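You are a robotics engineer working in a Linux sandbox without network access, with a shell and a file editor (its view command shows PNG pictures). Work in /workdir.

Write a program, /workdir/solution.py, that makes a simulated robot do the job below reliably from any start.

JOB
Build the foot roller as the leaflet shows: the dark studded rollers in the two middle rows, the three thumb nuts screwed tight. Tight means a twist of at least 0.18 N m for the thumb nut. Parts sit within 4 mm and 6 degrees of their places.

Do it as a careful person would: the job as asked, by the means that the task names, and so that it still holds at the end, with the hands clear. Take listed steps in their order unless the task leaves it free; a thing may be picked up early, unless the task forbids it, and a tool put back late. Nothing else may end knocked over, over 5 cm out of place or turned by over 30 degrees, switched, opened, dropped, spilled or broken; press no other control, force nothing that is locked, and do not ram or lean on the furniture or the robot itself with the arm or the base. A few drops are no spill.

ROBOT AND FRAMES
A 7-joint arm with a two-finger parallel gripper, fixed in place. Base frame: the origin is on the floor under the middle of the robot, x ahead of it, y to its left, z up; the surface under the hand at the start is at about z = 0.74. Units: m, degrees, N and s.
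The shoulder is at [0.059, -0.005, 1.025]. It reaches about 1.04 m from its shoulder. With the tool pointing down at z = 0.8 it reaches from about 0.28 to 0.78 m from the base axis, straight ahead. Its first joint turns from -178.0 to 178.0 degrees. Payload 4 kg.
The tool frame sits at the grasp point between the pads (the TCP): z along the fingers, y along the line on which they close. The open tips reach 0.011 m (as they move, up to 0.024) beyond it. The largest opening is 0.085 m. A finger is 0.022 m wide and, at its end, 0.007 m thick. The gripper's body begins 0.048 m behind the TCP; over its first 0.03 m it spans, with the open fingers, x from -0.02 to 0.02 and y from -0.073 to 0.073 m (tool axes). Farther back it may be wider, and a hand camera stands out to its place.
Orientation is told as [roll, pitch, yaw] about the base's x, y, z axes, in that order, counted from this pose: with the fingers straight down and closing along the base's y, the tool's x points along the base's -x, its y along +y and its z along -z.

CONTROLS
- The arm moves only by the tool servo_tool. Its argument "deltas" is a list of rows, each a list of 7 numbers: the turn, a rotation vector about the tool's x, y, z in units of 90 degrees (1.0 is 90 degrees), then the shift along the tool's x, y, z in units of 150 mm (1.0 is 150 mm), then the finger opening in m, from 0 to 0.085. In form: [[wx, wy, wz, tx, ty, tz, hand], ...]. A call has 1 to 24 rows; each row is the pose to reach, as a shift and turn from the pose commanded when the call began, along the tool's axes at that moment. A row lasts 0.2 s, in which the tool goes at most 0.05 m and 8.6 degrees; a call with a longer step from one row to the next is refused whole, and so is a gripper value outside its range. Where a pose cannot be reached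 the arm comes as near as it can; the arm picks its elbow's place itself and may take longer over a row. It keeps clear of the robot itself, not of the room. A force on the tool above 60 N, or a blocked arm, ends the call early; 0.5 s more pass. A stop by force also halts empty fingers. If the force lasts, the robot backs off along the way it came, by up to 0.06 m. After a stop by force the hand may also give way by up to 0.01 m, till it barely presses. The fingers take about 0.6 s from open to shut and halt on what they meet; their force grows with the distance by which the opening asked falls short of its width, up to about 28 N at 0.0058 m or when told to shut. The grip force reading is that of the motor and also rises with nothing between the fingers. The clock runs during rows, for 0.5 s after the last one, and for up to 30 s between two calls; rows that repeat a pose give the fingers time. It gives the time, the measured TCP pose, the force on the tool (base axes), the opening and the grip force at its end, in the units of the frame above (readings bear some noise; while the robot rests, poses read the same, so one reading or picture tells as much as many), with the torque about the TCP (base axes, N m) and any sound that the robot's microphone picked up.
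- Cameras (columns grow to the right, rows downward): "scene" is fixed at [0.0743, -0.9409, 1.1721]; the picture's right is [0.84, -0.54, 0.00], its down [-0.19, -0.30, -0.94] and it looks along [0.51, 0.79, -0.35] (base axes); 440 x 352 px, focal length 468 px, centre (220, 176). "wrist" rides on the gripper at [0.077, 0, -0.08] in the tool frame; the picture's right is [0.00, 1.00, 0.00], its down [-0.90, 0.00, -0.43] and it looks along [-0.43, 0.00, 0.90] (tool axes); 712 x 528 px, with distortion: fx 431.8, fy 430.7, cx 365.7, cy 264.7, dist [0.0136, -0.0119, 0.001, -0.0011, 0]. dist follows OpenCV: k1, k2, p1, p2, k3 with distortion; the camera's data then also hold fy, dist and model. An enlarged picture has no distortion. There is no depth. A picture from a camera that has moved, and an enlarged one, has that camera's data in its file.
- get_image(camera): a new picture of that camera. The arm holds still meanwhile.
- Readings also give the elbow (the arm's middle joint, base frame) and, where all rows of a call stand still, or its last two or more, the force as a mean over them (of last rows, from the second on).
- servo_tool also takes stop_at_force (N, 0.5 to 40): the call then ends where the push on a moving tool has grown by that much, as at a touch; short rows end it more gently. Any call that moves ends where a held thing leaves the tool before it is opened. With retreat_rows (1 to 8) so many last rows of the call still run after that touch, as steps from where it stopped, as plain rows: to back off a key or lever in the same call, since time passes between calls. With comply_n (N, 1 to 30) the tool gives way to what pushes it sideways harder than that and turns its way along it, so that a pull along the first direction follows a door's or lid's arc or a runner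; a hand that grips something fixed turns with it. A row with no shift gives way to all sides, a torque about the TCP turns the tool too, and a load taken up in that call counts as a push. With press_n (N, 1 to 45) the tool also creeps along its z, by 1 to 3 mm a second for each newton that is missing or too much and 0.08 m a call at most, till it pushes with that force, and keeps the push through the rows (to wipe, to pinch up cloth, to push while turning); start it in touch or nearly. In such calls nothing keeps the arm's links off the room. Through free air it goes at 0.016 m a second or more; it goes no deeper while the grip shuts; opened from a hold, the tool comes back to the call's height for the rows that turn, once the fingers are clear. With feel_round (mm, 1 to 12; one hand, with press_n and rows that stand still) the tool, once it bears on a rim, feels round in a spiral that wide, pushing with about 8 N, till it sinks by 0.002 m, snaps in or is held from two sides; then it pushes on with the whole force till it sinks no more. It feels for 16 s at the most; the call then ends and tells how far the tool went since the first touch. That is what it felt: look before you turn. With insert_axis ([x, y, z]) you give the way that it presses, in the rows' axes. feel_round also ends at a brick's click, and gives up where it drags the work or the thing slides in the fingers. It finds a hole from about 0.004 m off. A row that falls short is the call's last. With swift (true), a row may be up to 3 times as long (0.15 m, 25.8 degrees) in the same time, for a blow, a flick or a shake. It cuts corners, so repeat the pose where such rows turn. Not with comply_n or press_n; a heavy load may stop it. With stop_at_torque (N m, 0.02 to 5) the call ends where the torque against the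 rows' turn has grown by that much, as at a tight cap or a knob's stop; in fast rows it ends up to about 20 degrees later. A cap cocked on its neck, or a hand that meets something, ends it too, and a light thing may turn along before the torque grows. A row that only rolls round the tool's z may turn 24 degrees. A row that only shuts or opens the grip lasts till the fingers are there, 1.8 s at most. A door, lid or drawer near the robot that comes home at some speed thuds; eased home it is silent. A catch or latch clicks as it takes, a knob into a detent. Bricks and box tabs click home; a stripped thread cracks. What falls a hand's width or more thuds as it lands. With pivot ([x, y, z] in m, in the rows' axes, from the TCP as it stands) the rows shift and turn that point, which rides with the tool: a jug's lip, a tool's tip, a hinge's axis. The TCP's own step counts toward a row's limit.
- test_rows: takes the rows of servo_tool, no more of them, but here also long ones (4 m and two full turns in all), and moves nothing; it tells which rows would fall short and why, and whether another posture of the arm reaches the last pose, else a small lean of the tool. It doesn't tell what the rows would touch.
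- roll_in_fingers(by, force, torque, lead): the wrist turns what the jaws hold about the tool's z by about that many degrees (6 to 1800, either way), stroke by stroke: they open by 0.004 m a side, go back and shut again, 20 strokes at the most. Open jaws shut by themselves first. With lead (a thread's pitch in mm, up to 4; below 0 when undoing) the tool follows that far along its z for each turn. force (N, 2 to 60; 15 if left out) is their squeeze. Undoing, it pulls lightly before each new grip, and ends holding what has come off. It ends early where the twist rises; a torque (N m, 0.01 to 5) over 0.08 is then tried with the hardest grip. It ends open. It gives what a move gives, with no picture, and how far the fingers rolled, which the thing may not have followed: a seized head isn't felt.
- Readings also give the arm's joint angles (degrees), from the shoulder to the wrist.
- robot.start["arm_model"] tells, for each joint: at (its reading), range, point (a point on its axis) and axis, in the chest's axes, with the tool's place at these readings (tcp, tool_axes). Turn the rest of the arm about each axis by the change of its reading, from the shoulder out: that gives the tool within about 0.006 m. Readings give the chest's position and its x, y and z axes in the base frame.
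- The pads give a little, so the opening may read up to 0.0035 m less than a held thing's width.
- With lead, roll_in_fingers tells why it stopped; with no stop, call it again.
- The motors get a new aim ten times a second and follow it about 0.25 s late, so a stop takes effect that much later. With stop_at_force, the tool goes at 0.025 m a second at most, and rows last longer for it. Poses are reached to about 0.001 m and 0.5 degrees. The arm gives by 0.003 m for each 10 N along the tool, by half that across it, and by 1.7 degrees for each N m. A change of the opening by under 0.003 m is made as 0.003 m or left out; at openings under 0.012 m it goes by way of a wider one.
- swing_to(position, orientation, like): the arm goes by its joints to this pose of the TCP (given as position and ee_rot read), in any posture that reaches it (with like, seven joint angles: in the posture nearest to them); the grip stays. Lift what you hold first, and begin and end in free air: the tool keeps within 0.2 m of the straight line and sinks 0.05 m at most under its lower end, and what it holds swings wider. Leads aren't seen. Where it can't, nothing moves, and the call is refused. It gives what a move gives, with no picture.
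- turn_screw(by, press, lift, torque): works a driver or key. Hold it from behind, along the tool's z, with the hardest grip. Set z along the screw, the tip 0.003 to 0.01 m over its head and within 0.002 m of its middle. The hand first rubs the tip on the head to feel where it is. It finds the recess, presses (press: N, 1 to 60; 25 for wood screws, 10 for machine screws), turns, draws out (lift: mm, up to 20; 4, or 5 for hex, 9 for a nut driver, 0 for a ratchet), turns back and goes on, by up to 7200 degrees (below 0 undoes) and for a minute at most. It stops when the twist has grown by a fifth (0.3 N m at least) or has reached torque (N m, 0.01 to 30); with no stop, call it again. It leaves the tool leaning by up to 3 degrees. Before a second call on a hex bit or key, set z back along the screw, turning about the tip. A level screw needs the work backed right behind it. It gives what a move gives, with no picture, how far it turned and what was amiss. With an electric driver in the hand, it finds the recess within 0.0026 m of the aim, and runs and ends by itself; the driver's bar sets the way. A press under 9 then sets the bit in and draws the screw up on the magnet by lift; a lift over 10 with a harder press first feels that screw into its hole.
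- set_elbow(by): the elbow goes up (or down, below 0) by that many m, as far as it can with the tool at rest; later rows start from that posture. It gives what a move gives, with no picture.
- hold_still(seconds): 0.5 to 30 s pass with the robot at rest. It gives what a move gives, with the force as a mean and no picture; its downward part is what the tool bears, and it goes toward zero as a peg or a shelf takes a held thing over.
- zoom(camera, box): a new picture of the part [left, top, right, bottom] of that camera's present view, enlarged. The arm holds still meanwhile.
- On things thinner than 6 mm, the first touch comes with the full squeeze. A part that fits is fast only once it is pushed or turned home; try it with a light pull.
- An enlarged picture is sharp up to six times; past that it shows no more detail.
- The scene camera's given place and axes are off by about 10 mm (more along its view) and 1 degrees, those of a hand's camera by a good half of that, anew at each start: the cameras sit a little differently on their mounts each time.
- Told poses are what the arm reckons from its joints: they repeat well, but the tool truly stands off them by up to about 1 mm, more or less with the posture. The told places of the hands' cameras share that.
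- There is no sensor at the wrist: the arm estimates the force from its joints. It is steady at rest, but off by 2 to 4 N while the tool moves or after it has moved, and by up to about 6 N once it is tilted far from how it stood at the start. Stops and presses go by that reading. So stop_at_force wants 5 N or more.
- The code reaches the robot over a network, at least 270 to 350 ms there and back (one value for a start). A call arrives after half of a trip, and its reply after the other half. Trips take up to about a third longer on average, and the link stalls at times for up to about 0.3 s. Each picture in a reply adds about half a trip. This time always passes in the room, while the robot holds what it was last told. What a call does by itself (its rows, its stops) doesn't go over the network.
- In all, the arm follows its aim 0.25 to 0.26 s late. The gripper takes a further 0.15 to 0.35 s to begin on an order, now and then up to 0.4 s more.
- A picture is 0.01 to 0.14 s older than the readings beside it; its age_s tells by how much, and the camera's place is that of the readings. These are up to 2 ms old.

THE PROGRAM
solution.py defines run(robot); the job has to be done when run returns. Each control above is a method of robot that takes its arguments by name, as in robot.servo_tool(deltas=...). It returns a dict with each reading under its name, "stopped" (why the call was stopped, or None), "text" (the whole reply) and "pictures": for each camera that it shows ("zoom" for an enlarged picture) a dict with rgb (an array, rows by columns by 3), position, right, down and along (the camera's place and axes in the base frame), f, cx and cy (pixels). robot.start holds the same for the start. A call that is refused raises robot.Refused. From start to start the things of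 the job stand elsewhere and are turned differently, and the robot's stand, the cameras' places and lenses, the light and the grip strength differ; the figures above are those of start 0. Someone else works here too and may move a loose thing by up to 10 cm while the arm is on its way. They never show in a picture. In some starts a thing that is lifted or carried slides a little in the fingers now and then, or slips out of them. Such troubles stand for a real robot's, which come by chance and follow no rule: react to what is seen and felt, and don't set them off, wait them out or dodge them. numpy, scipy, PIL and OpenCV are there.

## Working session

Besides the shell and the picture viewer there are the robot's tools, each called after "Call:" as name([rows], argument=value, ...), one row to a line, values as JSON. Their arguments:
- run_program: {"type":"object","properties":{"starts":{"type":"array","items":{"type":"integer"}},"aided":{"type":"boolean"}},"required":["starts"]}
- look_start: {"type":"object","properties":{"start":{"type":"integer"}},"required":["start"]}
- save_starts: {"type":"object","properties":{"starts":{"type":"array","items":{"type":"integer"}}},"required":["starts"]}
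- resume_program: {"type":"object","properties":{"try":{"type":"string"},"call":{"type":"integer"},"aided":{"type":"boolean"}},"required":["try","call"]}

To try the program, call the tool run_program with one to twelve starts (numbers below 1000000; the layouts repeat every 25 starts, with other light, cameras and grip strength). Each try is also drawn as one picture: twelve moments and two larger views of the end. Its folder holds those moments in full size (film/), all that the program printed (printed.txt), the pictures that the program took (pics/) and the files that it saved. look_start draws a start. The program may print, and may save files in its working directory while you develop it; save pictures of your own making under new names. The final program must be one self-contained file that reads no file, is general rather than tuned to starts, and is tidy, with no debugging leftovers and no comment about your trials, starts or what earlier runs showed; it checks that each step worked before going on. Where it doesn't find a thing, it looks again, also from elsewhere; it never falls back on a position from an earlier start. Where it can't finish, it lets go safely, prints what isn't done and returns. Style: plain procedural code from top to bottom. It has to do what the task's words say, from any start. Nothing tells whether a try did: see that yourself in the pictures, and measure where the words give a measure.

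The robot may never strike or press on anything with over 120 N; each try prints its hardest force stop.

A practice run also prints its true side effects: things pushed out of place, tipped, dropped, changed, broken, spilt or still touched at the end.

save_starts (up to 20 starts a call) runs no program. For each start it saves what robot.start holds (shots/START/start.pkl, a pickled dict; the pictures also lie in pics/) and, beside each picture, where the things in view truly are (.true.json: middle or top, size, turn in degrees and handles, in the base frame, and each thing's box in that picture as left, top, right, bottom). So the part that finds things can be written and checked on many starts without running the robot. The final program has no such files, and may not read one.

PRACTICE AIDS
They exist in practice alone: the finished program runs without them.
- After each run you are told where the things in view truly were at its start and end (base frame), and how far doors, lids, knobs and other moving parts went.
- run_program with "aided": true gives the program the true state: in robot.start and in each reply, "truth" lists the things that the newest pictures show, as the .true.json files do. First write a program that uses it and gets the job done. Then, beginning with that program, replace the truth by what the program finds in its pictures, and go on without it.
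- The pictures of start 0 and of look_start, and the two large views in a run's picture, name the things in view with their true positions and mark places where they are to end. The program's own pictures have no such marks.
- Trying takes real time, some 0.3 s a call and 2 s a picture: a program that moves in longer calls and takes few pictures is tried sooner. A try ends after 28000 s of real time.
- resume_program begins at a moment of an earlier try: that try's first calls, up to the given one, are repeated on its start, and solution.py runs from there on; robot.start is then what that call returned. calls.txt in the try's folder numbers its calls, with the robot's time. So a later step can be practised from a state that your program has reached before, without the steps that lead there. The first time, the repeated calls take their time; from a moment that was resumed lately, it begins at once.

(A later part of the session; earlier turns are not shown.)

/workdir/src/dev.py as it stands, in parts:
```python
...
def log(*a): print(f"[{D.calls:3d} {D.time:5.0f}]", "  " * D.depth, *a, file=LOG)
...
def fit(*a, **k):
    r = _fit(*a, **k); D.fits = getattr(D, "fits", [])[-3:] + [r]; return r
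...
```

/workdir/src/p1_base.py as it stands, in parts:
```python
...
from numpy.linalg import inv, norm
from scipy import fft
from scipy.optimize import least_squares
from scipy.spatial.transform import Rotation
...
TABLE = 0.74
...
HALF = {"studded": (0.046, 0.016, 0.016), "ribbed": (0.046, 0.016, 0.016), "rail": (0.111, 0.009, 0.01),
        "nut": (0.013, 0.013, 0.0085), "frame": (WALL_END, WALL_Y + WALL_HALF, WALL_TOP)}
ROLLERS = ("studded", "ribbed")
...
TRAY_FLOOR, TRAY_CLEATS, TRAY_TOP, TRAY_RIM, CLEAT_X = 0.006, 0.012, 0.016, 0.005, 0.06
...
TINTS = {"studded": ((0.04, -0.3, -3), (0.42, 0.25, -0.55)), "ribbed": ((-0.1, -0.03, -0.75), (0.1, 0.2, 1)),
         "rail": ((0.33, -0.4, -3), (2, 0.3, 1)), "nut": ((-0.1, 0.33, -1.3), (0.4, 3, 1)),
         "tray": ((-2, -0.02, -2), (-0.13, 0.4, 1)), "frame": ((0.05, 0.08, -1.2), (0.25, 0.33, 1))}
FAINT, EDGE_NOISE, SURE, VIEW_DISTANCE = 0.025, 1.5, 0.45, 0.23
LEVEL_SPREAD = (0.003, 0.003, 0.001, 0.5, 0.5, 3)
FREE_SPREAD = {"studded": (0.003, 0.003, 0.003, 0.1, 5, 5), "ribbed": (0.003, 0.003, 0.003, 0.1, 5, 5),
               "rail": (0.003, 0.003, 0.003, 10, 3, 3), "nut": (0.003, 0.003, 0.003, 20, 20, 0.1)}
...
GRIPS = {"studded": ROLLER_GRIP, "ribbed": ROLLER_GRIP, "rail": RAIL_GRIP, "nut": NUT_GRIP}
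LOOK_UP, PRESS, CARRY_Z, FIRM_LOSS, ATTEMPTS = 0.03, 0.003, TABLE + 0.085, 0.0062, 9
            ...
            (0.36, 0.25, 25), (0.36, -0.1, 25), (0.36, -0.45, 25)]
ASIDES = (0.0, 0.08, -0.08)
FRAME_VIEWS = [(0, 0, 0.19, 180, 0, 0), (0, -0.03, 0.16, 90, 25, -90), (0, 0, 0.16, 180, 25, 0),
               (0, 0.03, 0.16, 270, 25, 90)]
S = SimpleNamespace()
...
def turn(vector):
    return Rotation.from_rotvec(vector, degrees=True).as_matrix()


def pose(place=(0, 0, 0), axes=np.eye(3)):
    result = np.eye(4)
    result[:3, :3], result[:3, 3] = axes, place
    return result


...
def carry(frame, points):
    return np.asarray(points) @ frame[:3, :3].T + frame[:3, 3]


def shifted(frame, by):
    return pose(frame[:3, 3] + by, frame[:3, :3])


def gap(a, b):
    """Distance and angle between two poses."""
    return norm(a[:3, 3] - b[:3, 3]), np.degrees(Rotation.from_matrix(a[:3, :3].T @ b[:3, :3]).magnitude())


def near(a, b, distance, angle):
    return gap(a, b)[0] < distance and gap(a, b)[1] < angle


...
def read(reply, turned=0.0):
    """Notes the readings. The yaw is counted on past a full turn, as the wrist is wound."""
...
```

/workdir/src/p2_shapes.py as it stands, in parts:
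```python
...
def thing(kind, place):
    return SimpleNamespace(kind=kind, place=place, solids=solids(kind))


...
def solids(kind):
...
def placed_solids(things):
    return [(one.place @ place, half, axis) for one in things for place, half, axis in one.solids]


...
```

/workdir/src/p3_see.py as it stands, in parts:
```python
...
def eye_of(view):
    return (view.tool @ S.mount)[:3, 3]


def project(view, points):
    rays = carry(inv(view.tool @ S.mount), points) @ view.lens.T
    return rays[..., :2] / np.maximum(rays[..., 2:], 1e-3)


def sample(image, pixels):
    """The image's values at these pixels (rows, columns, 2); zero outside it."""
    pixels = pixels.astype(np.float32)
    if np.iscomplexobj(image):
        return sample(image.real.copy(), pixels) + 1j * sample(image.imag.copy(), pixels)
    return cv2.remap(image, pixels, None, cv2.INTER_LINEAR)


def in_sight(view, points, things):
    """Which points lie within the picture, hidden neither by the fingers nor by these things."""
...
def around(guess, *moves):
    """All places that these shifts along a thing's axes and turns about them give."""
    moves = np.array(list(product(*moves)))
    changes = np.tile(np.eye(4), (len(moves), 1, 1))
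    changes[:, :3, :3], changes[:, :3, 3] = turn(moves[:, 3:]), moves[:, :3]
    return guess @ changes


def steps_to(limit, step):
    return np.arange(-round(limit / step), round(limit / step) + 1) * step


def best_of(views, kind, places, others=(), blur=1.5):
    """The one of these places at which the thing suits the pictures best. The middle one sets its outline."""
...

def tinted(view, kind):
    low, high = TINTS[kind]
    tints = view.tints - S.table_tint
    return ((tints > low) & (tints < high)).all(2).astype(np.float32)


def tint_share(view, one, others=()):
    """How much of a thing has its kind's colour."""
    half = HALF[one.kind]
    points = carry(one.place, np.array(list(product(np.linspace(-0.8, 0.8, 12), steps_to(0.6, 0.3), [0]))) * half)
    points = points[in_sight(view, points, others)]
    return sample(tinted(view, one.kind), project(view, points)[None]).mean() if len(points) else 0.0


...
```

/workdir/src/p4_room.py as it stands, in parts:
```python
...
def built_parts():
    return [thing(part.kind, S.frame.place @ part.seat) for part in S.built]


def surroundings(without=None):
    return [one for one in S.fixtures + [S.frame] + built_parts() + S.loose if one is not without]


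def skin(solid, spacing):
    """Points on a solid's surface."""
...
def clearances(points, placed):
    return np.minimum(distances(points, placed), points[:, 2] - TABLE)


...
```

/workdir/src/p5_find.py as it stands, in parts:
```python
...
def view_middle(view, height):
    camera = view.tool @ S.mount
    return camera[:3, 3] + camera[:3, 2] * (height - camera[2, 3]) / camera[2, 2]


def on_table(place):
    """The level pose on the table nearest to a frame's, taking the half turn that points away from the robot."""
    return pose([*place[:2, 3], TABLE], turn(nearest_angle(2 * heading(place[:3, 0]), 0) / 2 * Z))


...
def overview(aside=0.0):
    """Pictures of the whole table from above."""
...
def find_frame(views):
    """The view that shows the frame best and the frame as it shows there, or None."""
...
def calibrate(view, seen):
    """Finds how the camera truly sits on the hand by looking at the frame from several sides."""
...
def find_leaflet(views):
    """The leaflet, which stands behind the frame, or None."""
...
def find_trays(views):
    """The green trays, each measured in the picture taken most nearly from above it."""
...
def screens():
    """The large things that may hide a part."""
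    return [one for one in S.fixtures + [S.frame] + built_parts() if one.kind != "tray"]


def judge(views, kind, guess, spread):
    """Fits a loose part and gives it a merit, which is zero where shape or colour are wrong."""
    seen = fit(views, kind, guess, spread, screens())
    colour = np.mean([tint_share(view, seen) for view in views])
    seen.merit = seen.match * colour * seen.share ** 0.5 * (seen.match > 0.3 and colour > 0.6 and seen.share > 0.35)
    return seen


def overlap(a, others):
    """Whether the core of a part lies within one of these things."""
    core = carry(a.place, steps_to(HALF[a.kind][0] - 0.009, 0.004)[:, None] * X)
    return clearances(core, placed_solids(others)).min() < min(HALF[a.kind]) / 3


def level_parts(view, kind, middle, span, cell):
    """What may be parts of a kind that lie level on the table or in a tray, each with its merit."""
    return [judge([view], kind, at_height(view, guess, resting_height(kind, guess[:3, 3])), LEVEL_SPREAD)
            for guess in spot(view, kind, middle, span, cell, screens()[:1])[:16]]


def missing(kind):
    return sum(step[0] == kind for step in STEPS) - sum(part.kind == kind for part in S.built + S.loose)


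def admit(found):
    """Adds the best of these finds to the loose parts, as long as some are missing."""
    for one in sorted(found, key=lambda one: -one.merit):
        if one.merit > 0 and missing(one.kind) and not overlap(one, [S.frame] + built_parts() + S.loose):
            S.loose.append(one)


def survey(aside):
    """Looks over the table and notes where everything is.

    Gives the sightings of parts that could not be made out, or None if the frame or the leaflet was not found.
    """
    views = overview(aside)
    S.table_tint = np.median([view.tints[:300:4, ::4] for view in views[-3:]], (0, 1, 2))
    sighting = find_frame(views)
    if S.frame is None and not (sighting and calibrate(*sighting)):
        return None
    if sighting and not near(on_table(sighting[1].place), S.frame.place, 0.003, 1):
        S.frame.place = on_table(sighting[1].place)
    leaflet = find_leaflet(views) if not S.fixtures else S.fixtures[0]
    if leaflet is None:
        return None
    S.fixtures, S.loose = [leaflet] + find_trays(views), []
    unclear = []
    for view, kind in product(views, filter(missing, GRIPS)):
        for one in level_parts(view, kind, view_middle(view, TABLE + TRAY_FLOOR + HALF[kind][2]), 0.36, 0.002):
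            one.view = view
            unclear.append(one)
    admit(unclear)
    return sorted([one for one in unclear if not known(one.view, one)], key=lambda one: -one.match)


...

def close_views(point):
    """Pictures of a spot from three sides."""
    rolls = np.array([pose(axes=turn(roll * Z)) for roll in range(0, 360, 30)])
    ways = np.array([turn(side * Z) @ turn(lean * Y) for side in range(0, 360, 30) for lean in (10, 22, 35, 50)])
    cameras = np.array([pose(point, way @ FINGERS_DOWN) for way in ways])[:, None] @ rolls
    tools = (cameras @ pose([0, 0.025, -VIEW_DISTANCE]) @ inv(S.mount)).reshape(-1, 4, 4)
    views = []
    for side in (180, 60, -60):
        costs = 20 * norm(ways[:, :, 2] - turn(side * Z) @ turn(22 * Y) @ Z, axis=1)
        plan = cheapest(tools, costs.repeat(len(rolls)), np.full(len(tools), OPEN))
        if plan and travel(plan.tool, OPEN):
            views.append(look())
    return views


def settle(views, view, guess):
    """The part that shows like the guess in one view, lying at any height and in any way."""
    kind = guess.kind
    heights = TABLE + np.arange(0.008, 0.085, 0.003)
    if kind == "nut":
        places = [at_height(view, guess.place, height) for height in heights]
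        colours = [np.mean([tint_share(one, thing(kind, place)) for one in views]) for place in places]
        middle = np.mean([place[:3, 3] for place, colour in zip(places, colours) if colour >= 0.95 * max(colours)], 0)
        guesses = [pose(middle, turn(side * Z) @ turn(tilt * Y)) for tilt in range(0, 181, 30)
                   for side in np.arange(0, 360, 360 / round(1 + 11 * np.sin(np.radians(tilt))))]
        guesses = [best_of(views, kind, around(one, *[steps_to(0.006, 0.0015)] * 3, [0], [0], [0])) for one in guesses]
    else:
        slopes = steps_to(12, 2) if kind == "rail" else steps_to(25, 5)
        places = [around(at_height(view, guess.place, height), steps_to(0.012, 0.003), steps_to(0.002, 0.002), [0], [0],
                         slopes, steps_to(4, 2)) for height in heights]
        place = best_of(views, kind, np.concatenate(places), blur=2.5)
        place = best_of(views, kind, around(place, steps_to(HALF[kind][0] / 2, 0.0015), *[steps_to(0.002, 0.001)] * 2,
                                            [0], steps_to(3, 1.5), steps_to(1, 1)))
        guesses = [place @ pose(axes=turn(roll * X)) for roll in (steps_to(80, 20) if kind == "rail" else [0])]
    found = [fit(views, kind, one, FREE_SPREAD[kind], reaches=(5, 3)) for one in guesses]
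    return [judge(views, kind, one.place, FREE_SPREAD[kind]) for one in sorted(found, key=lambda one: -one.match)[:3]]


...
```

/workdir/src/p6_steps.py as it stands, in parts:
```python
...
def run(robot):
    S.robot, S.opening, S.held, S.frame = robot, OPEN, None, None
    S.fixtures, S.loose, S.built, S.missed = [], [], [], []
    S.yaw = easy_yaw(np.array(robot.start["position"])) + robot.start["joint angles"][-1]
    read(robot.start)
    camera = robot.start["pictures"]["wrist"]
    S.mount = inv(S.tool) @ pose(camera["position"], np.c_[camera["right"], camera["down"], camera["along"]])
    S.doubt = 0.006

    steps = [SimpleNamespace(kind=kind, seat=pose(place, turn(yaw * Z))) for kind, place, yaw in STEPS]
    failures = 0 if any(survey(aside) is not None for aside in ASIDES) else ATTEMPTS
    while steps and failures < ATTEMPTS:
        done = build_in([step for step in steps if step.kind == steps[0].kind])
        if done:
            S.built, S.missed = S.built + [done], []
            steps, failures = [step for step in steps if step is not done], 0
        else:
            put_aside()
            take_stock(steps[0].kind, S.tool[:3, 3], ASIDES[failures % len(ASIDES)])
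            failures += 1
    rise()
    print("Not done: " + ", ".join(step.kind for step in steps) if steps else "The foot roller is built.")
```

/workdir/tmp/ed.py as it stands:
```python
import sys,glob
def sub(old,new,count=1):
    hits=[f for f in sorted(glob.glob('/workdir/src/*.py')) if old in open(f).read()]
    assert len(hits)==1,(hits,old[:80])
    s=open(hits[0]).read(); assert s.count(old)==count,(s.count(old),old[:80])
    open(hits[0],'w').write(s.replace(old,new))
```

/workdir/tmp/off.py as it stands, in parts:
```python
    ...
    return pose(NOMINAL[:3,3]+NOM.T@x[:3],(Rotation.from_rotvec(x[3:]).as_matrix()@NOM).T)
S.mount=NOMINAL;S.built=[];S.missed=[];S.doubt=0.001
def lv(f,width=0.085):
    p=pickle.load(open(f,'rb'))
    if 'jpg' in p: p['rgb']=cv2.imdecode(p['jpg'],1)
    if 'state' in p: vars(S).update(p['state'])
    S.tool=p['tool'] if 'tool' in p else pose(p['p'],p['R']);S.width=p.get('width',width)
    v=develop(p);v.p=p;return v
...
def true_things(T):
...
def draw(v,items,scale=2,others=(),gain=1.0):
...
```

View /workdir/tmp/a.png

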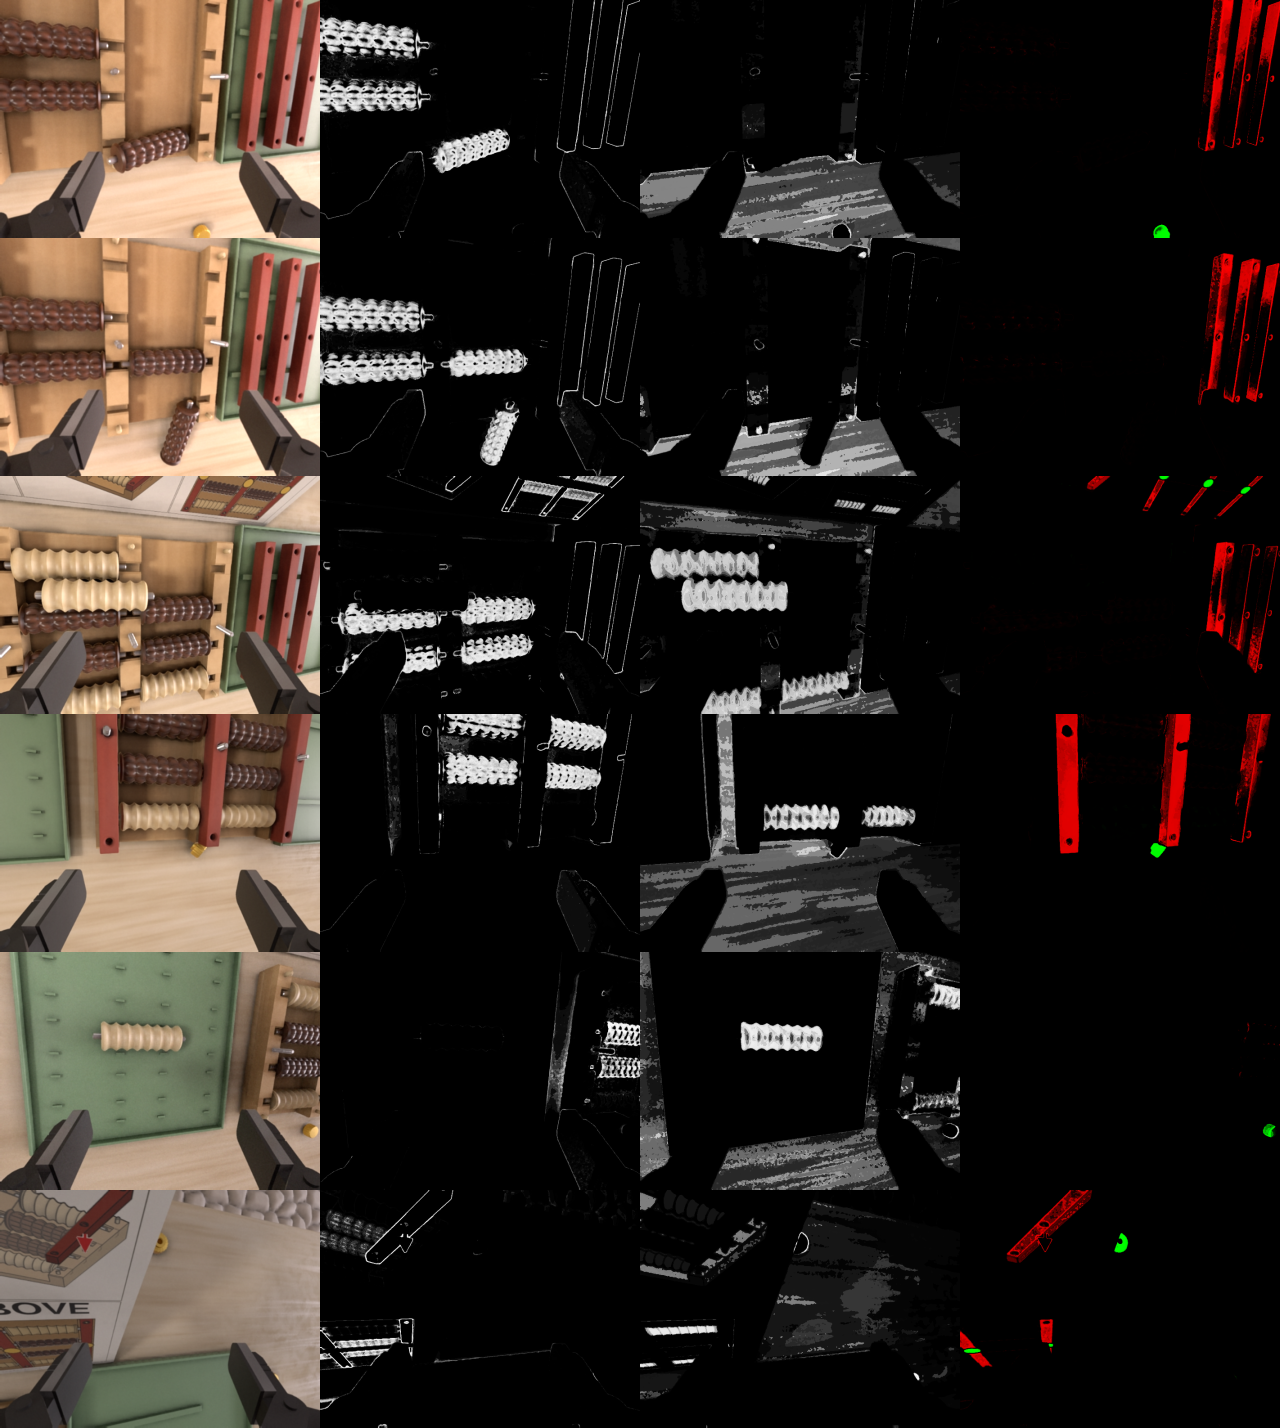

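```bash
cd /workdir; cat > tmp/e.py <<'E'
exec(open('/workdir/tmp/ed.py').read())
sub('''from scipy import fft
''','''from scipy import fft, ndimage
''')
sub('''def tinted(view, kind):
    low, high = TINTS[kind]
    tints = view.tints - S.table_tint
    return ((tints > low) & (tints < high)).all(2).astype(np.float32)
''','''def colour_bins(view):
    bins = ((view.tints - S.table_tint) / (0.025, 0.04, 0.2) + 16).astype(int)
    return np.ravel_multi_index(bins.transpose(2, 0, 1), (32, 32, 32), mode="clip")


def histogram(bins):
    counts = np.bincount(bins.ravel(), minlength=32 ** 3) / max(1, bins.size)
    return ndimage.gaussian_filter(counts.reshape(32, 32, 32), 0.8).ravel()


def tinted(view, kind):
    """The pixels that have a kind's colour."""
    low, high = TINTS[kind]
    tints = view.tints - S.table_tint
    return ((tints > low) & (tints < high)).all(2).astype(np.float32)


def likeness(view, kind):
    """The pixels that look like a kind. Rollers are told from wood and shade by their texture and learnt colours."""
    if kind not in S.palettes:
        return tinted(view, kind)
    bins = colour_bins(view)
    usual = (S.palettes[kind] > 0.7 * histogram(bins) + 1e-5)[bins]
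    return tinted(view, kind) * usual * (cv2.GaussianBlur(abs(view.grain), (0, 0), 5) > RIBBING)


def silhouette(view, one):
    """The pixels that the main body of a thing covers."""
    corners = project(view, carry(one.place, skin(one.solids[0], 0.01))).clip(-9000, 9000).astype(np.int32)
    return cv2.fillConvexPoly(np.zeros(view.image.shape[:2], np.uint8), cv2.convexHull(corners), 1) > 0
''')
sub('FAINT, EDGE_NOISE, SURE, VIEW_DISTANCE = 0.025, 1.5, 0.45, 0.23','FAINT, RIBBING, EDGE_NOISE, VIEW_DISTANCE = 0.025, 0.1, 1.5, 0.23')
E
python tmp/e.py; sed -i 's/S.missed=\[\];/S.missed=[];S.palettes={};/' tmp/off.py
cat > tmp/d6.py <<'E'
exec(open('/workdir/tmp/off.py').read())
def learn(run):
    vs=[lv(f'runs/{run}/v{i:03d}.pkl') for i in range(1,8)]
    lv(f'runs/{run}/v012.pkl')
    return {k:histogram(np.concatenate([colour_bins(v)[ndimage.binary_erosion(silhouette(v,one),iterations=3)] for v in vs for one in S.loose if one.kind==k and in_sight(v,carry(one.place,skin(one.solids[0],0.02)),screens()).all()])) for k in ROLLERS}
if __name__=='__main__':
  ims=[]
  for run,ns in (('017_start8',(71,3)),('017_start15',(151,185)),('016_start20',(64,)),('016_start23',(4,))):
    H=learn(run)
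    for n in ns:
        tt=S.table_tint
        v=lv(f'runs/{run}/v{n:03d}.pkl'); S.palettes=H; S.table_tint=tt
        g=cv2.GaussianBlur(abs(v.grain),(0,0),5)
        row=[draw(v,[],1),cv2.applyColorMap((g*255/.4).clip(0,255).astype(np.uint8),2),(np.dstack([likeness(v,'studded'),likeness(v,'ribbed'),likeness(v,'rail')])*255).astype(np.uint8)]
        ims.append(np.hstack([cv2.resize(x,None,fx=.36,fy=.36,interpolation=3) for x in row]))
  cv2.imwrite('tmp/a.png',np.hstack([np.vstack(ims[:3]),np.vstack(ims[3:])]))
E
python tmp/d6.py
```

```text
(no output)
```

View /workdir/tmp/a.png

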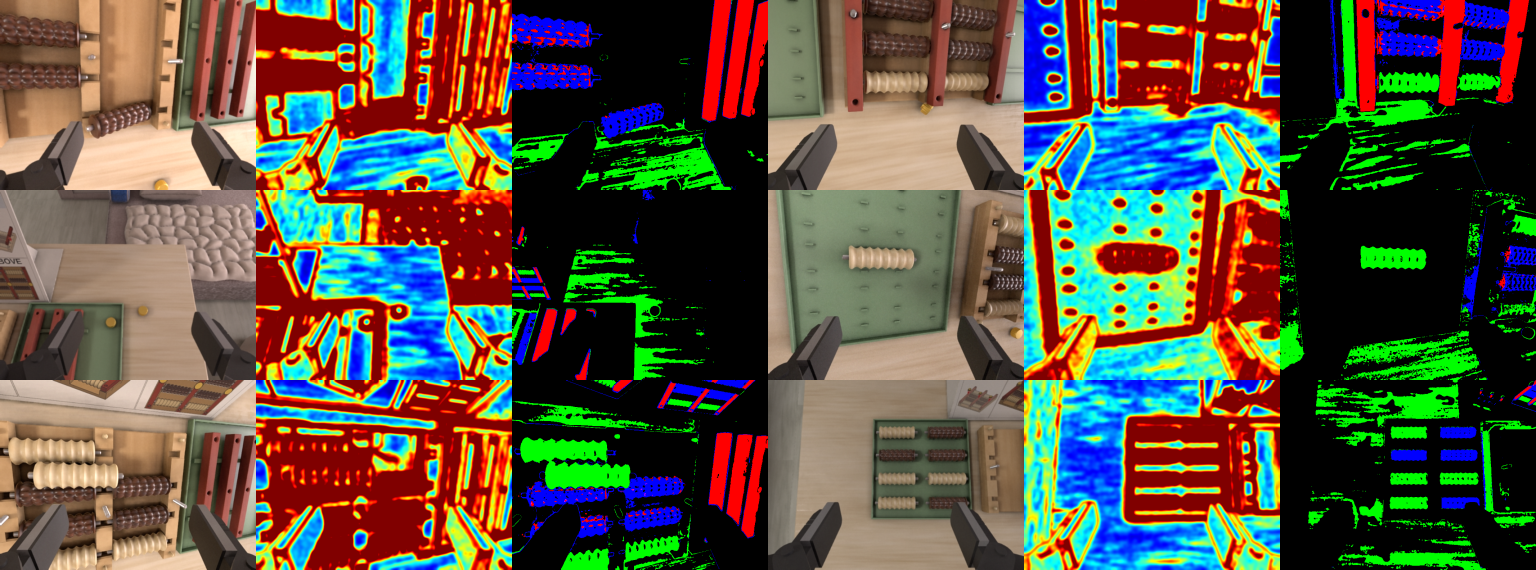

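```bash
cd /workdir; cat > tmp/e.py <<'E'
exec(open('/workdir/tmp/ed.py').read())
sub('= 0.025, 0.1, 1.5, 0.23','= 0.025, 0.3, 1.5, 0.23')
s=open('/workdir/src/p5_find.py').read()
a=s.index('def survey(aside):'); b=s.index('def close_views(point):'); c=s.index('def settle(')
s=s[:a]+'''def learn_colours(views):
    """Notes the colours that the rollers have in this light."""
    for kind in ROLLERS:
        bins = [colour_bins(view)[ndimage.binary_erosion(silhouette(view, one), iterations=3)]
                for view, one in product(views, S.loose)
                if one.kind == kind and in_sight(view, carry(one.place, skin(one.solids[0], 0.02)), screens()).all()]
        if bins and kind not in S.palettes:
            S.palettes[kind] = histogram(np.concatenate(bins))


def survey(aside):
    """Looks over the table and notes where everything is. Gives the pictures, or none without frame or leaflet."""
    views = overview(aside)
    if not S.fixtures:
        S.table_tint = np.median([view.tints[:300:4, ::4] for view in views[-3:]], (0, 1, 2))
    sighting = find_frame(views)
    if S.frame is None and not (sighting and calibrate(*sighting)):
        return []
    if sighting and not near(on_table(sighting[1].place), S.frame.place, 0.003, 1):
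        S.frame.place = on_table(sighting[1].place)
    leaflet = S.fixtures[0] if S.fixtures else find_leaflet(views)
    if leaflet is None:
        return []
    S.fixtures, S.loose = [leaflet] + find_trays(views), []
    admit([one for view, kind in product(views, GRIPS) if missing(kind)
           for one in level_parts(view, kind, view_middle(view, TABLE + TRAY_FLOOR + HALF[kind][2]), 0.36, 0.002)])
    learn_colours(views)
    return views


'''+s[b:c]+'''def evidence(views, kind, points):
    """How strongly the pictures show a part not yet known at each of these points: from -1 to 1."""
    known = S.fixtures[:1] + [one for one in built_parts() + S.loose if one.kind == kind]
    total, count = np.zeros(len(points)), np.full(len(points), 0.5)
    for view in views:
        votes = 2 * likeness(view, kind) - 1
        for one in known:
            votes[ndimage.binary_dilation(silhouette(view, one), iterations=2) & (votes > 0)] = 0
        votes = cv2.GaussianBlur(votes, (0, 0), 0.5 * min(HALF[kind]) * view.lens[0, 0] / (eye_of(view)[2] - TABLE))
        seen = in_sight(view, points, screens())
        columns, rows = project(view, points[seen]).round().astype(int).T
        total[seen] += votes[rows, columns]
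        count[seen] += 1
    return np.where(clearances(points, placed_solids(surroundings())) > min(HALF[kind]) - 0.005, total / count, -1)


def suspects(views, kind, low, high, cell):
    """The likeliest places between two corners for a part that lies in any way, best first."""
    grid = np.stack(np.meshgrid(*map(np.arange, low, high, [cell] * 3), indexing="ij"), -1)
    half = HALF[kind][0] - 0.009
    border = int(half / cell) + 2
    field = np.pad(evidence(views, kind, grid.reshape(-1, 3)).reshape(grid.shape[:3]), border)
    field[:, :, :border] = -1
    step = np.degrees(cell / half)
    ways = around(pose(), [0], [0], [0], [0], [0], np.arange(0, 180, step))[:, None] @ around(
        pose(), [0], [0], [0], [0], steps_to(min(45, np.degrees(0.04 / half)), step), [0])
    ways = ways.reshape(-1, 4, 4)[:1 if kind == "nut" else None]
    cores = np.rint(ways[:, None, :3, 0] * steps_to(half, half / 5)[:, None] / cell).astype(int)
    strides = np.array(field.strides) // field.itemsize
    middles = np.argsort(-field.ravel())[:min(2000, (field > 0).sum())]
    scores = np.array([field.ravel()[middle + cores @ strides].mean(1) for middle in middles]).reshape(-1, len(ways))
    points = low + cell * (np.transpose(np.unravel_index(middles, field.shape)) - border)
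    found = []
    for best in np.argsort(-scores.max(1)):
        one = thing(kind, shifted(ways[scores[best].argmax()], points[best]))
        if len(found) < 4 and scores[best].max() > 0.05 and not overlap(one, found):
            found.append(one)
    return found


def settle(views, guess):
    """Fits a part that lies in any way, from a rough guess. Gives the best few fits."""
    kind, half = guess.kind, HALF[guess.kind][0]
    if kind == "nut":
        places = [pose(guess.place[:3, 3], turn(side * Z) @ turn(tilt * Y)) for tilt in range(0, 181, 30)
                  for side in np.arange(0, 360, 360 / round(1 + 11 * np.sin(np.radians(tilt))))]
        places = [best_of(views, kind, around(place, *[steps_to(0.009, 0.0015)] * 3, [0], [0], [0]), screens())
                  for place in places]
    else:
        places, angle = [], np.degrees(0.0015 / half)
        for roll in steps_to(60, 30) if kind == "rail" else [0]:
            place = guess.place @ pose(axes=turn(roll * X))
            for _ in range(2):
                place = best_of(views, kind, around(place, steps_to(0.015, 0.003), steps_to(0.0045, 0.0015),
                                                    steps_to(0.009, 0.003), [0], steps_to(6 * angle, 2 * angle),
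                                                    steps_to(3 * angle, angle)), screens(), blur=2.5)
            places.append(best_of(views, kind, around(place, steps_to(0.03, 0.0015), *[steps_to(0.001, 0.001)] * 2,
                                                      [0], [0], [0]), screens()))
    found = [fit(views, kind, place, FREE_SPREAD[kind], screens(), (5, 3)) for place in places]
    return [judge(views, kind, one.place, FREE_SPREAD[kind]) for one in sorted(found, key=lambda one: -one.match)[:3]]


def examine(kind, point):
    """Looks closely round a spot for parts of a kind, however they lie."""
    point = np.r_[point[:2], TABLE + 0.035]
    views = close_views(point)
    if len(views) < 2:
        return
    seen = fit(views, "frame", S.frame.place, (0.002, 0.002, 0.0005, 0.1, 0.1, 0.7))
    if seen.match > 0.35 and seen.share > 0.3:
        S.frame.place = seen.place
    for guess in suspects(views, kind, point - (0.15, 0.15, 0.029), point + (0.15, 0.15, 0.055), 0.004):
        if missing(kind) and not overlap(guess, S.loose):
            admit(settle(views, guess))


def take_stock(kind, point, aside):
    """Finds out anew where things are. Parts of this kind that have moved are looked at closely, first near a point."""
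    before = S.loose
    views = survey(aside)
    moved = [one for one in S.loose if one.kind == kind and all(gap(one.place, old.place)[0] > 0.004 for old in before)]
    S.loose = [one for one in S.loose if not any(one is other for other in moved)]
    points = [one.place[:3, 3] for one in suspects(views, kind, *WORK_SPACE, 0.007)[:3] + moved] + [point]
    for number, point in enumerate(points):
        if missing(kind) and all(norm((point - other)[:2]) > 0.05 for other in points[:number]):
            examine(kind, point)
    admit(moved)
'''
open('/workdir/src/p5_find.py','w').write(s)
sub('''    return sample(tinted(view, one.kind), project(view, points)[None]).mean() if len(points) else 0.0''','''    return sample(tinted(view, one.kind), project(view, points)[None]).mean() if len(points) else 0.0''')
sub('''ASIDES = (0.0, 0.08, -0.08)''','''ASIDES = (0.0, 0.08, -0.08)
WORK_SPACE = np.array([[0.15, -0.8, TABLE + 0.009], [1.05, 0.65, TABLE + 0.08]])''')
sub('''    failures = 0 if any(survey(aside) is not None for aside in ASIDES) else ATTEMPTS''','''    failures = 0 if any(survey(aside) for aside in ASIDES) else ATTEMPTS''')
sub('''    S.fixtures, S.loose, S.built, S.missed = [], [], [], []''','''    S.fixtures, S.loose, S.built, S.missed, S.palettes = [], [], [], [], {}''')
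E
python tmp/e.py
cat > tmp/d7.py <<'E'
exec(open('/workdir/tmp/off.py').read())
import re
def learn(run):
    vs=[lv(f'runs/{run}/v{i:03d}.pkl') for i in range(1,8)]
    lv(f'runs/{run}/v012.pkl'); S.palettes={}; learn_colours(vs); return S.palettes,S.table_tint
def truth_err(one,v):
    T=[t for t in v if one.kind in t['name'] and 'tray' not in t['name']]
    t=min(T,key=lambda t:norm(np.array(t['centre'])-one.place[:3,3]))
    return ((one.place[:3,3]-t['centre'])*1000).round().astype(int)
for run in sys.argv[1:]:
    run,*only=run.split(':')
    H,tt=learn(run); kind=None; sv=None; seen_sv=set()
    for line in open(f'runs/{run}/log.txt'):
        if m:=re.search(r'--- (\w+)',line): kind=m[1]
        if m:=re.search(r'survey .*v(\d+)',line): sv=int(m[1])
        if m:=re.search(r'examine None v(\d+) at \[\s*(\S+)\s+([-\d.]+)',line):
            n=int(m[1])
            if sv in seen_sv or only and str(n) not in only: continue
            seen_sv.add(sv)
            t0=time.time()
            ov=[lv(f'runs/{run}/v{i:03d}.pkl') for i in range(sv-6,sv+1)]
            vs=[lv(f'runs/{run}/v{i:03d}.pkl') for i in range(max(sv+1,n-2),n+1)]; S.palettes,S.table_tint=H,tt
            T=[t for v in vs+ov for t in v.p['truth']]
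            su=suspects(ov,kind,*WORK_SPACE,.007); t1=time.time()
            point=np.r_[float(m[2])/1000,float(m[3])/1000,TABLE+.035]
            g=suspects(vs,kind,point-(.15,.15,.029),point+(.15,.15,.055),.004); t2=time.time()
            out=[]
            for q in g[:2]:
                r=max(settle(vs,q),key=lambda o:o.merit+.01*o.match); out.append(f'{truth_err(q,T)}->{truth_err(r,T)} m{r.match:.2f}/{r.merit:.2f}')
            print(run[-2:],n,kind[:3],missing(kind),'ov',*[truth_err(q,T) for q in su[:2]],'|',' | '.join(out),f't{t1-t0:.0f}/{t2-t1:.0f}/{time.time()-t2:.0f}',flush=True)
E
(python tmp/d7.py 017_start8 016_start23 > tmp/o1.txt 2>&1 &  python tmp/d7.py 017_start15 > tmp/o2.txt 2>&1; wait); sed 's/  */ /g' tmp/o1.txt tmp/o2.txt
```

```text
Traceback (most recent call last):
 File "/workdir/tmp/d7.py", line 29, in <module>
 r=max(settle(vs,q),key=lambda o:o.merit+.01*o.match); out.append(f'{truth_err(q,T)}->{truth_err(r,T)} m{r.match:.2f}/{r.merit:.2f}')
 ~~~~~~^^^^^^
 File "<string>", line 1146, in settle
 File "<string>", line 581, in best_of
 File "<string>", line 497, in seen_edges
 File "<string>", line 415, in outline
 File "<string>", line 381, in roller_edges
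 File "<string>", line 345, in drum_edges
TypeError: 'str' object is not callable
Traceback (most recent call last):
 File "/workdir/tmp/d7.py", line 29, in <module>
 r=max(settle(vs,q),key=lambda o:o.merit+.01*o.match); out.append(f'{truth_err(q,T)}->{truth_err(r,T)} m{r.match:.2f}/{r.merit:.2f}')
 ~~~~~~^^^^^^
 File "<string>", line 1146, in settle
 File "<string>", line 581, in best_of
 File "<string>", line 497, in seen_edges
 File "<string>", line 415, in outline
 File "<string>", line 381, in roller_edges
 File "<string>", line 345, in drum_edges
TypeError: 'str' object is not callable
```

```bash
cd /workdir; sed -i 's/for line in open/for ln in open/; s/,line)/,ln)/' tmp/d7.py; (python tmp/d7.py 017_start8 016_start23 > tmp/o1.txt 2>&1 &  python tmp/d7.py 017_start15 > tmp/o2.txt 2>&1; wait); sed 's/  */ /g' tmp/o1.txt tmp/o2.txt
```

```text
Still running in the background as job /tmp/bash_jobs.1000/0bbc0d7a002d (pid 4374).
```

```bash
cd /workdir; sed 's/  */ /g' tmp/o1.txt tmp/o2.txt
```

```text
t8 22 stu 1 ov [ 0 -2 8] [ -7 -16 43] | [1 0 0]->[2 1 1] m0.47/0.43 | [ 1 -4 24]->[2 2 7] m0.33/0.28 t41/8/5
t8 33 stu 2 ov [0 5 1] [-1 4 8] | [2 3 0]->[1 1 1] m0.49/0.43 | [ 4 0 -4]->[1 1 0] m0.48/0.41 t39/7/6
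t8 47 stu 1 ov [-1 -1 8] [-8 -8 29] | [3 2 0]->[2 1 1] m0.47/0.43 | [-1 -2 24]->[2 1 8] m0.34/0.30 t33/10/6
t8 58 stu 1 ov [-3 2 10] [ -3 23 -18] | [3 5 3]->[1 1 2] m0.45/0.42 | [ 15 21 -41]->[ 58 20 -39] m0.27/0.00 t49/7/7
t8 72 stu 1 ov [0 2 0] [ 0 2 28] | [ 0 2 -2]->[2 0 1] m0.48/0.40 | [ 4 -6 18]->[2 0 1] m0.47/0.40 t46/7/9
t8 86 stu 1 ov [0 2 0] [ 0 -5 21] | [ 2 -6 6]->[2 0 0] m0.55/0.45 | [ 2 2 46]->[ 5 -17 7] m0.21/0.00 t47/12/4
t8 106 stu 1 ov [0 2 0] [ 0 -5 21] | [ 1 2 -2]->[ 2 -1 -1] m0.46/0.38 | [ 1 -6 18]->[ 2 -1 -1] m0.46/0.38 t42/9/5
t8 117 stu 1 ov [ 5 0 25] [-30 7 18] | [10 -2 8]->[-9 1 -2] m0.24/0.00 | [14 -2 44]->[-5 -3 17] m0.15/0.00 t26/9/6
t8 131 stu 1 ov [-2 0 -3] [ 5 -35 46] | [ 3 -2 4]->[ 1 -1 0] m0.50/0.29 | [ 3 -14 28]->[ 13 -18 41] m0.18/0.00 t43/4/5
t8 142 stu 1 ov [5 0 4] [-2 0 25] | [ 1 1 -4]->[ 1 0 -1] m0.47/0.33 | [ 1 -15 20]->[ 0 -4 -2] m0.20/0.00 t43/12/5
15 25 stu 1 ov [ 0 -3 1] [-7 -3 22] | [2 3 0]->[1 0 0] m0.54/0.47 | [-6 -5 28]->[0 0 8] m0.31/0.27 t44/7/5
15 39 stu 1 ov [-3 5 3] [-10 -2 24] | [ 2 3 -1]->[1 0 0] m0.52/0.47 | [ 2 -5 27]->[2 1 6] m0.27/0.00 t44/3/6
15 50 stu 1 ov [ 0 -20 28] | t38/3/0
15 69 stu 1 ov [21 22 28] [ 7 1 35] | t45/10/0
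15 88 stu 1 ov [ 0 -20 28] [ 7 -27 63] | t36/7/0
15 101 stu 1 ov [0 1 0] [21 8 42] | t28/4/0
15 118 stu 1 ov [-4 5 15] [ -4 -23 8] | [3 0 3]->[0 1 1] m0.45/0.40 | [-1 -8 47]->[ 4 2 14] m0.22/0.00 t51/10/6
15 135 rib 1 ov [-1 0 3] [-8 0 24] | [-1 4 -1]->[0 1 0] m0.59/0.56 | [-5 -4 27]->[0 1 0] m0.59/0.56 t45/9/9
15 152 rib 1 ov [-9 3 19] [-2 3 -2] | [-1 0 1]->[0 0 1] m0.58/0.54 | [ 7 0 29]->[2 1 9] m0.29/0.00 t51/12/9
15 169 rai 1 ov [-1 -1 -1] [-1 -1 13] | [-7 1 -1]->[0 0 0] m0.74/0.69 | [13 5 15]->[0 0 0] m0.74/0.69 t50/13/28
```

```bash
cd /workdir; kill -- -$(cat /tmp/bash_jobs.1000/0bbc0d7a002d/pid); sed 's/  */ /g' tmp/o1.txt tmp/o2.txt | awk '$2>142 && $1=="t8" || $2>169 || $1=="23"'; cat > tmp/e.py <<'E'
exec(open('/workdir/tmp/ed.py').read())
s=open('/workdir/src/p5_find.py').read()
a=s.index('    total, count = np.zeros(len(points))'); b=s.index('def suspects(')
s=s[:a]+'''    votes = np.zeros((len(views), len(points)))
    for view, row in zip(views, votes):
        image = 2 * likeness(view, kind) - 1
        for one in known:
            image[ndimage.binary_dilation(silhouette(view, one), iterations=2) & (image > 0)] = 0
        image = cv2.GaussianBlur(image, (0, 0), 0.5 * min(HALF[kind]) * view.lens[0, 0] / (eye_of(view)[2] - TABLE))
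        row[:] = ndimage.map_coordinates(image, project(view, points).T[::-1], order=0)
    likely = np.flatnonzero(votes.max(0) > 0)
    if len(likely):
        votes[:, likely] *= [in_sight(view, points[likely], screens()) for view in views]
        votes[:, likely[clearances(points[likely], placed_solids(surroundings())) < min(HALF[kind]) - 0.005]] = -1
    return votes.sum(0) / (0.5 + (abs(votes) > 1e-6).sum(0))


'''+s[b:]
open('/workdir/src/p5_find.py','w').write(s)
E
python tmp/e.py; (timeout 500 python tmp/d7.py 017_start8:58,117,152 016_start23:28,78,88,98 > tmp/o1.txt 2>&1 &  timeout 500 python tmp/d7.py 017_start15:50,152,169,186,202,213,224,239 > tmp/o2.txt 2>&1; wait); sed 's/  */ /g' tmp/o1.txt tmp/o2.txt
```

```text
(no output)
```

```bash
cd /workdir; ps aux | grep d7.py | head -5; cat tmp/o1.txt tmp/o2.txt; grep -n "likely" src/p5_find.py | head -3
```

```text
agent     4454  0.0  0.0   4320  2696 ?        S    21:31   0:00 grep d7.py
222:    likely = np.flatnonzero(votes.max(0) > 0)
223:    if len(likely):
224:        votes[:, likely] *= [in_sight(view, points[likely], screens()) for view in views]
```

```bash
cd /workdir; export OMP_NUM_THREADS=1 OPENBLAS_NUM_THREADS=1; timeout 200 python -m cProfile -s tottime tmp/d7.py 017_start15:186 2>&1 | head -22 | cut -c1-150
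```

```text
15 186 nut 1 ov [-1  1  3] [-1 -6 17] | [-5 -2 -3]->[0 0 1] m0.56/0.46 | [-1  6 17]->[-2  2  9] m0.30/0.27 t1/0/13
         4689489 function calls (4669108 primitive calls) in 15.905 seconds

   Ordered by: internal time

   ncalls  tottime  percall  cumtime  percall filename:lineno(function)
   130332    2.186    0.000    2.186    0.000 {method 'reduce' of 'numpy.ufunc' objects}
     4961    2.033    0.000    3.449    0.001 <string>:467(project)
   127912    1.722    0.000    1.736    0.000 <string>:103(carry)
     1926    1.720    0.001    6.151    0.003 <string>:505(traced)
     1038    1.144    0.001    3.684    0.004 <string>:480(in_sight)
      594    0.600    0.001    8.006    0.013 <string>:514(agreement)
     3275    0.584    0.000    0.584    0.000 {method 'copy' of 'numpy.ndarray' objects}
   126547    0.578    0.000    1.271    0.000 _linalg.py:557(inv)
      640    0.559    0.001    0.559    0.001 {GaussianBlur}
     4554    0.497    0.000    0.497    0.000 {remap}
       18    0.256    0.014    0.731    0.041 <string>:450(grain_of)
   135912    0.206    0.000    0.206    0.000 {method 'astype' of 'numpy.ndarray' objects}
       28    0.194    0.007    0.342    0.012 <string>:598(tinted)
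    15750    0.178    0.000    1.159    0.000 _linalg.py:2623(norm)
5796/3276    0.135    0.000    1.153    0.000 <string>:472(sample)
       18    0.122    0.007    0.122    0.007 {imdecode}
```

```bash
cd /workdir; export OMP_NUM_THREADS=1 OPENBLAS_NUM_THREADS=1; (timeout 500 python tmp/d7.py 017_start8:58,117,152 016_start23:28,78,88,98 > tmp/o1.txt 2>&1 &  timeout 500 python tmp/d7.py 017_start15:50,152,169,202,213,224,239 > tmp/o2.txt 2>&1; wait); sed 's/  */ /g' tmp/o1.txt tmp/o2.txt
```

```text
(no output)
```

```bash
cd /workdir; ls -la tmp/o1.txt tmp/o2.txt; which timeout; timeout 100 python tmp/d7.py 017_start15:50,152; echo rc $?; sed -n 9,20p tmp/d7.py
```

```text
-rw-r--r-- 1 agent agent 0 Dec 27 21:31 tmp/o1.txt
-rw-r--r-- 1 agent agent 0 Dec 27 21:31 tmp/o2.txt
/bin/timeout
rc 0
    return ((one.place[:3,3]-t['centre'])*1000).round().astype(int)
for run in sys.argv[1:]:
    run,*only=run.split(':')
    H,tt=learn(run); kind=None; sv=None; seen_sv=set()
    for ln in open(f'runs/{run}/log.txt'):
        if m:=re.search(r'--- (\w+)',ln): kind=m[1]
        if m:=re.search(r'survey .*v(\d+)',ln): sv=int(m[1])
        if m:=re.search(r'examine None v(\d+) at \[\s*(\S+)\s+([-\d.]+)',ln):
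            n=int(m[1])
            if sv in seen_sv or only and str(n) not in only: continue
            seen_sv.add(sv)
            t0=time.time()
```

```bash
cd /workdir; sed -i "s/run,\*only=run.split(':')/run,*only=re.split('[:,]',run)/" tmp/d7.py; export OMP_NUM_THREADS=1 OPENBLAS_NUM_THREADS=1; (timeout 500 python tmp/d7.py 017_start8:58,117,152 016_start23:28,78,88,98 > tmp/o1.txt 2>&1 &  timeout 500 python tmp/d7.py 017_start15:50,152,169,202,213,224,239 > tmp/o2.txt 2>&1; wait); sed 's/  */ /g' tmp/o1.txt tmp/o2.txt
```

```text
t8 58 stu 1 ov [-3 2 10] [ 25 23 -32] | [3 5 3]->[1 1 2] m0.45/0.42 | [ 15 21 -41]->[ 58 20 -39] m0.27/0.00 t2/1/4
t8 117 stu 1 ov [ 5 0 25] [-30 7 18] | [10 -2 8]->[-9 1 -2] m0.24/0.00 | [14 -2 44]->[-5 -3 17] m0.15/0.00 t1/0/5
t8 152 stu 1 ov [ 5 0 25] [-30 7 18] | [-2 -8 16]->[ 0 -7 10] m0.18/0.00 | [ 14 -24 40]->[ 39 -13 34] m0.08/0.00 t1/1/5
23 78 nut 1 ov [-40 -26 57] [-12 -5 15] | [0 8 2]->[0 1 1] m0.57/0.42 | [-8 0 14]->[0 1 1] m0.57/0.42 t1/0/12
23 88 nut 1 ov [-19 -5 22] [-40 -12 50] | [-3 0 2]->[1 1 1] m0.56/0.45 | [-11 4 18]->[-6 1 4] m0.47/0.34 t1/0/12
23 98 nut 1 ov [-19 -12 22] [-54 -40 64] | [-23 3 18]->[-32 4 24] m0.61/0.00 | [-35 3 26]->[-35 4 27] m0.61/0.00 t1/0/6
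15 50 stu 1 ov [ 0 -20 28] | t2/0/0
15 152 rib 1 ov [-9 3 19] [-2 3 -2] | [-1 0 1]->[0 0 1] m0.58/0.54 | [ 7 0 29]->[2 1 9] m0.29/0.00 t2/1/5
15 169 rai 1 ov [-1 -1 -1] [-1 -1 13] | [-7 1 -1]->[0 0 0] m0.74/0.69 | [-7 5 15]->[0 0 0] m0.74/0.69 t1/1/26
15 202 nut 1 ov [-1 2 1] [-8 -5 15] | [1 2 2]->[0 0 1] m0.64/0.59 | [-3 6 18]->[0 0 1] m0.64/0.59 t1/0/13
15 213 nut 1 ov [ 3 3 -4] [-11 3 17] | [ 0 -2 1]->[0 0 0] m0.50/0.50 | [-4 2 17]->[-3 0 6] m0.36/0.36 t1/0/12
15 224 nut 1 ov [ 2 -1 3] [ 2 -1 17] | [ 2 -2 -3]->[ 0 -1 1] m0.47/0.47 | [-2 2 13]->[ 0 -1 1] m0.47/0.47 t1/0/12
15 239 nut 1 ov [-3 3 8] [-10 3 22] | [-1 1 6]->[0 0 1] m0.70/0.69 | [-5 5 22]->[0 0 1] m0.70/0.67 t1/0/11
```

```bash
cd /workdir; cat > tmp/d8.py <<'E'
exec(open('/workdir/tmp/off.py').read())
import re
def learn(run):
    vs=[lv(f'runs/{run}/v{i:03d}.pkl') for i in range(1,8)]
    lv(f'runs/{run}/v012.pkl'); S.palettes={}; learn_colours(vs); return S.palettes,S.table_tint
def share(v,one,m):
    half=HALF[one.kind]
    points = carry(one.place, np.array(list(product(np.linspace(-0.8, 0.8, 12), steps_to(0.6, 0.3), [0]))) * half)
    points = points[in_sight(v, points, screens()[:1])]
    return sample(m, project(v, points)[None]).mean() if len(points)>30 else None
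for run in sys.argv[1:]:
    H,tt=learn(run); R={k:[] for k in ROLLERS}
    for f in sorted(glob.glob(f'runs/{run}/v*.pkl'))[12:50]:
        v=lv(f); S.palettes,S.table_tint=H,tt
        for k in ROLLERS:
            m=likeness(v,k)
            for one in true_things(v.p['truth']):
                if one.kind==k and one.place[2,3]<.775 and norm(one.place[:3,3]-eye_of(v))<.5 and (one.place[2,3]-eye_of(v)[2])/norm(one.place[:3,3]-eye_of(v))<-.7:
                    s=share(v,one,m)
                    if s is not None: R[k].append(s)
    print(run,*[(k,len(R[k]),np.percentile(R[k],[0,3,10,50])) for k in R])
E
export OMP_NUM_THREADS=1 OPENBLAS_NUM_THREADS=1; python tmp/d8.py 017_start8 017_start15 016_start20 016_start23 014_start3 014_start11 014_start13 014_start15 014_start20 014_start23 2>&1 | tail -12
```

```text
017_start8 ('studded', 69, array([0.76, 0.77, 0.87, 0.97])) ('ribbed', 58, array([0.66, 0.69, 0.87, 1.  ]))
017_start15 ('studded', 46, array([0.6 , 0.75, 0.83, 0.95])) ('ribbed', 37, array([0.55, 0.88, 0.89, 0.97]))
016_start20 ('studded', 38, array([0.61, 0.63, 0.67, 0.87])) ('ribbed', 39, array([0.65, 0.67, 0.73, 0.96]))
016_start23 ('studded', 43, array([0.43, 0.54, 0.62, 0.81])) ('ribbed', 32, array([0.43, 0.52, 0.56, 0.85]))
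014_start3 ('studded', 44, array([0.46, 0.48, 0.56, 0.72])) ('ribbed', 27, array([0.44, 0.49, 0.57, 0.71]))
014_start11 ('studded', 43, array([0.49, 0.55, 0.61, 0.77])) ('ribbed', 24, array([0.44, 0.48, 0.56, 0.68]))
014_start13 ('studded', 47, array([0.46, 0.49, 0.64, 0.76])) ('ribbed', 24, array([0.54, 0.59, 0.64, 0.76]))
014_start15 ('studded', 47, array([0.49, 0.53, 0.63, 0.78])) ('ribbed', 32, array([0.43, 0.44, 0.47, 0.67]))
014_start20 ('studded', 36, array([0.48, 0.62, 0.68, 0.87])) ('ribbed', 31, array([0.66, 0.67, 0.73, 0.94]))
014_start23 ('studded', 27, array([0.61, 0.62, 0.85, 0.98])) ('ribbed', 33, array([0.61, 0.86, 0.91, 0.98]))
```

```bash
cd /workdir; cat > tmp/d9.py <<'E'
exec(open('/workdir/tmp/off.py').read())
def learn(run):
    vs=[lv(f'runs/{run}/v{i:03d}.pkl') for i in range(1,8)]
    lv(f'runs/{run}/v012.pkl'); S.palettes={}; learn_colours(vs); return S.palettes,S.table_tint
ims=[]
for run,n in (('014_start3',23),('014_start11',18),('014_start15',27),('016_start23',21)):
    H,tt=learn(run); v=lv(f'runs/{run}/v{n:03d}.pkl'); S.palettes,S.table_tint=H,tt
    b=colour_bins(v); h=histogram(b); g=cv2.GaussianBlur(abs(v.grain),(0,0),5)
    r=[np.log10((H[k]+1e-6)/(h+1e-5))[b] for k in ROLLERS]
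    row=[draw(v,[],1),cv2.applyColorMap((g*255/.6).clip(0,255).astype(np.uint8),2)]+[cv2.applyColorMap(((x+2)*255/3).clip(0,255).astype(np.uint8),2) for x in r]
    ims.append(np.hstack([cv2.resize(x,None,fx=.45,fy=.45,interpolation=3) for x in row]))
cv2.imwrite('tmp/a.png',np.vstack(ims))
E
python tmp/d9.py
```

```text
(no output)
```

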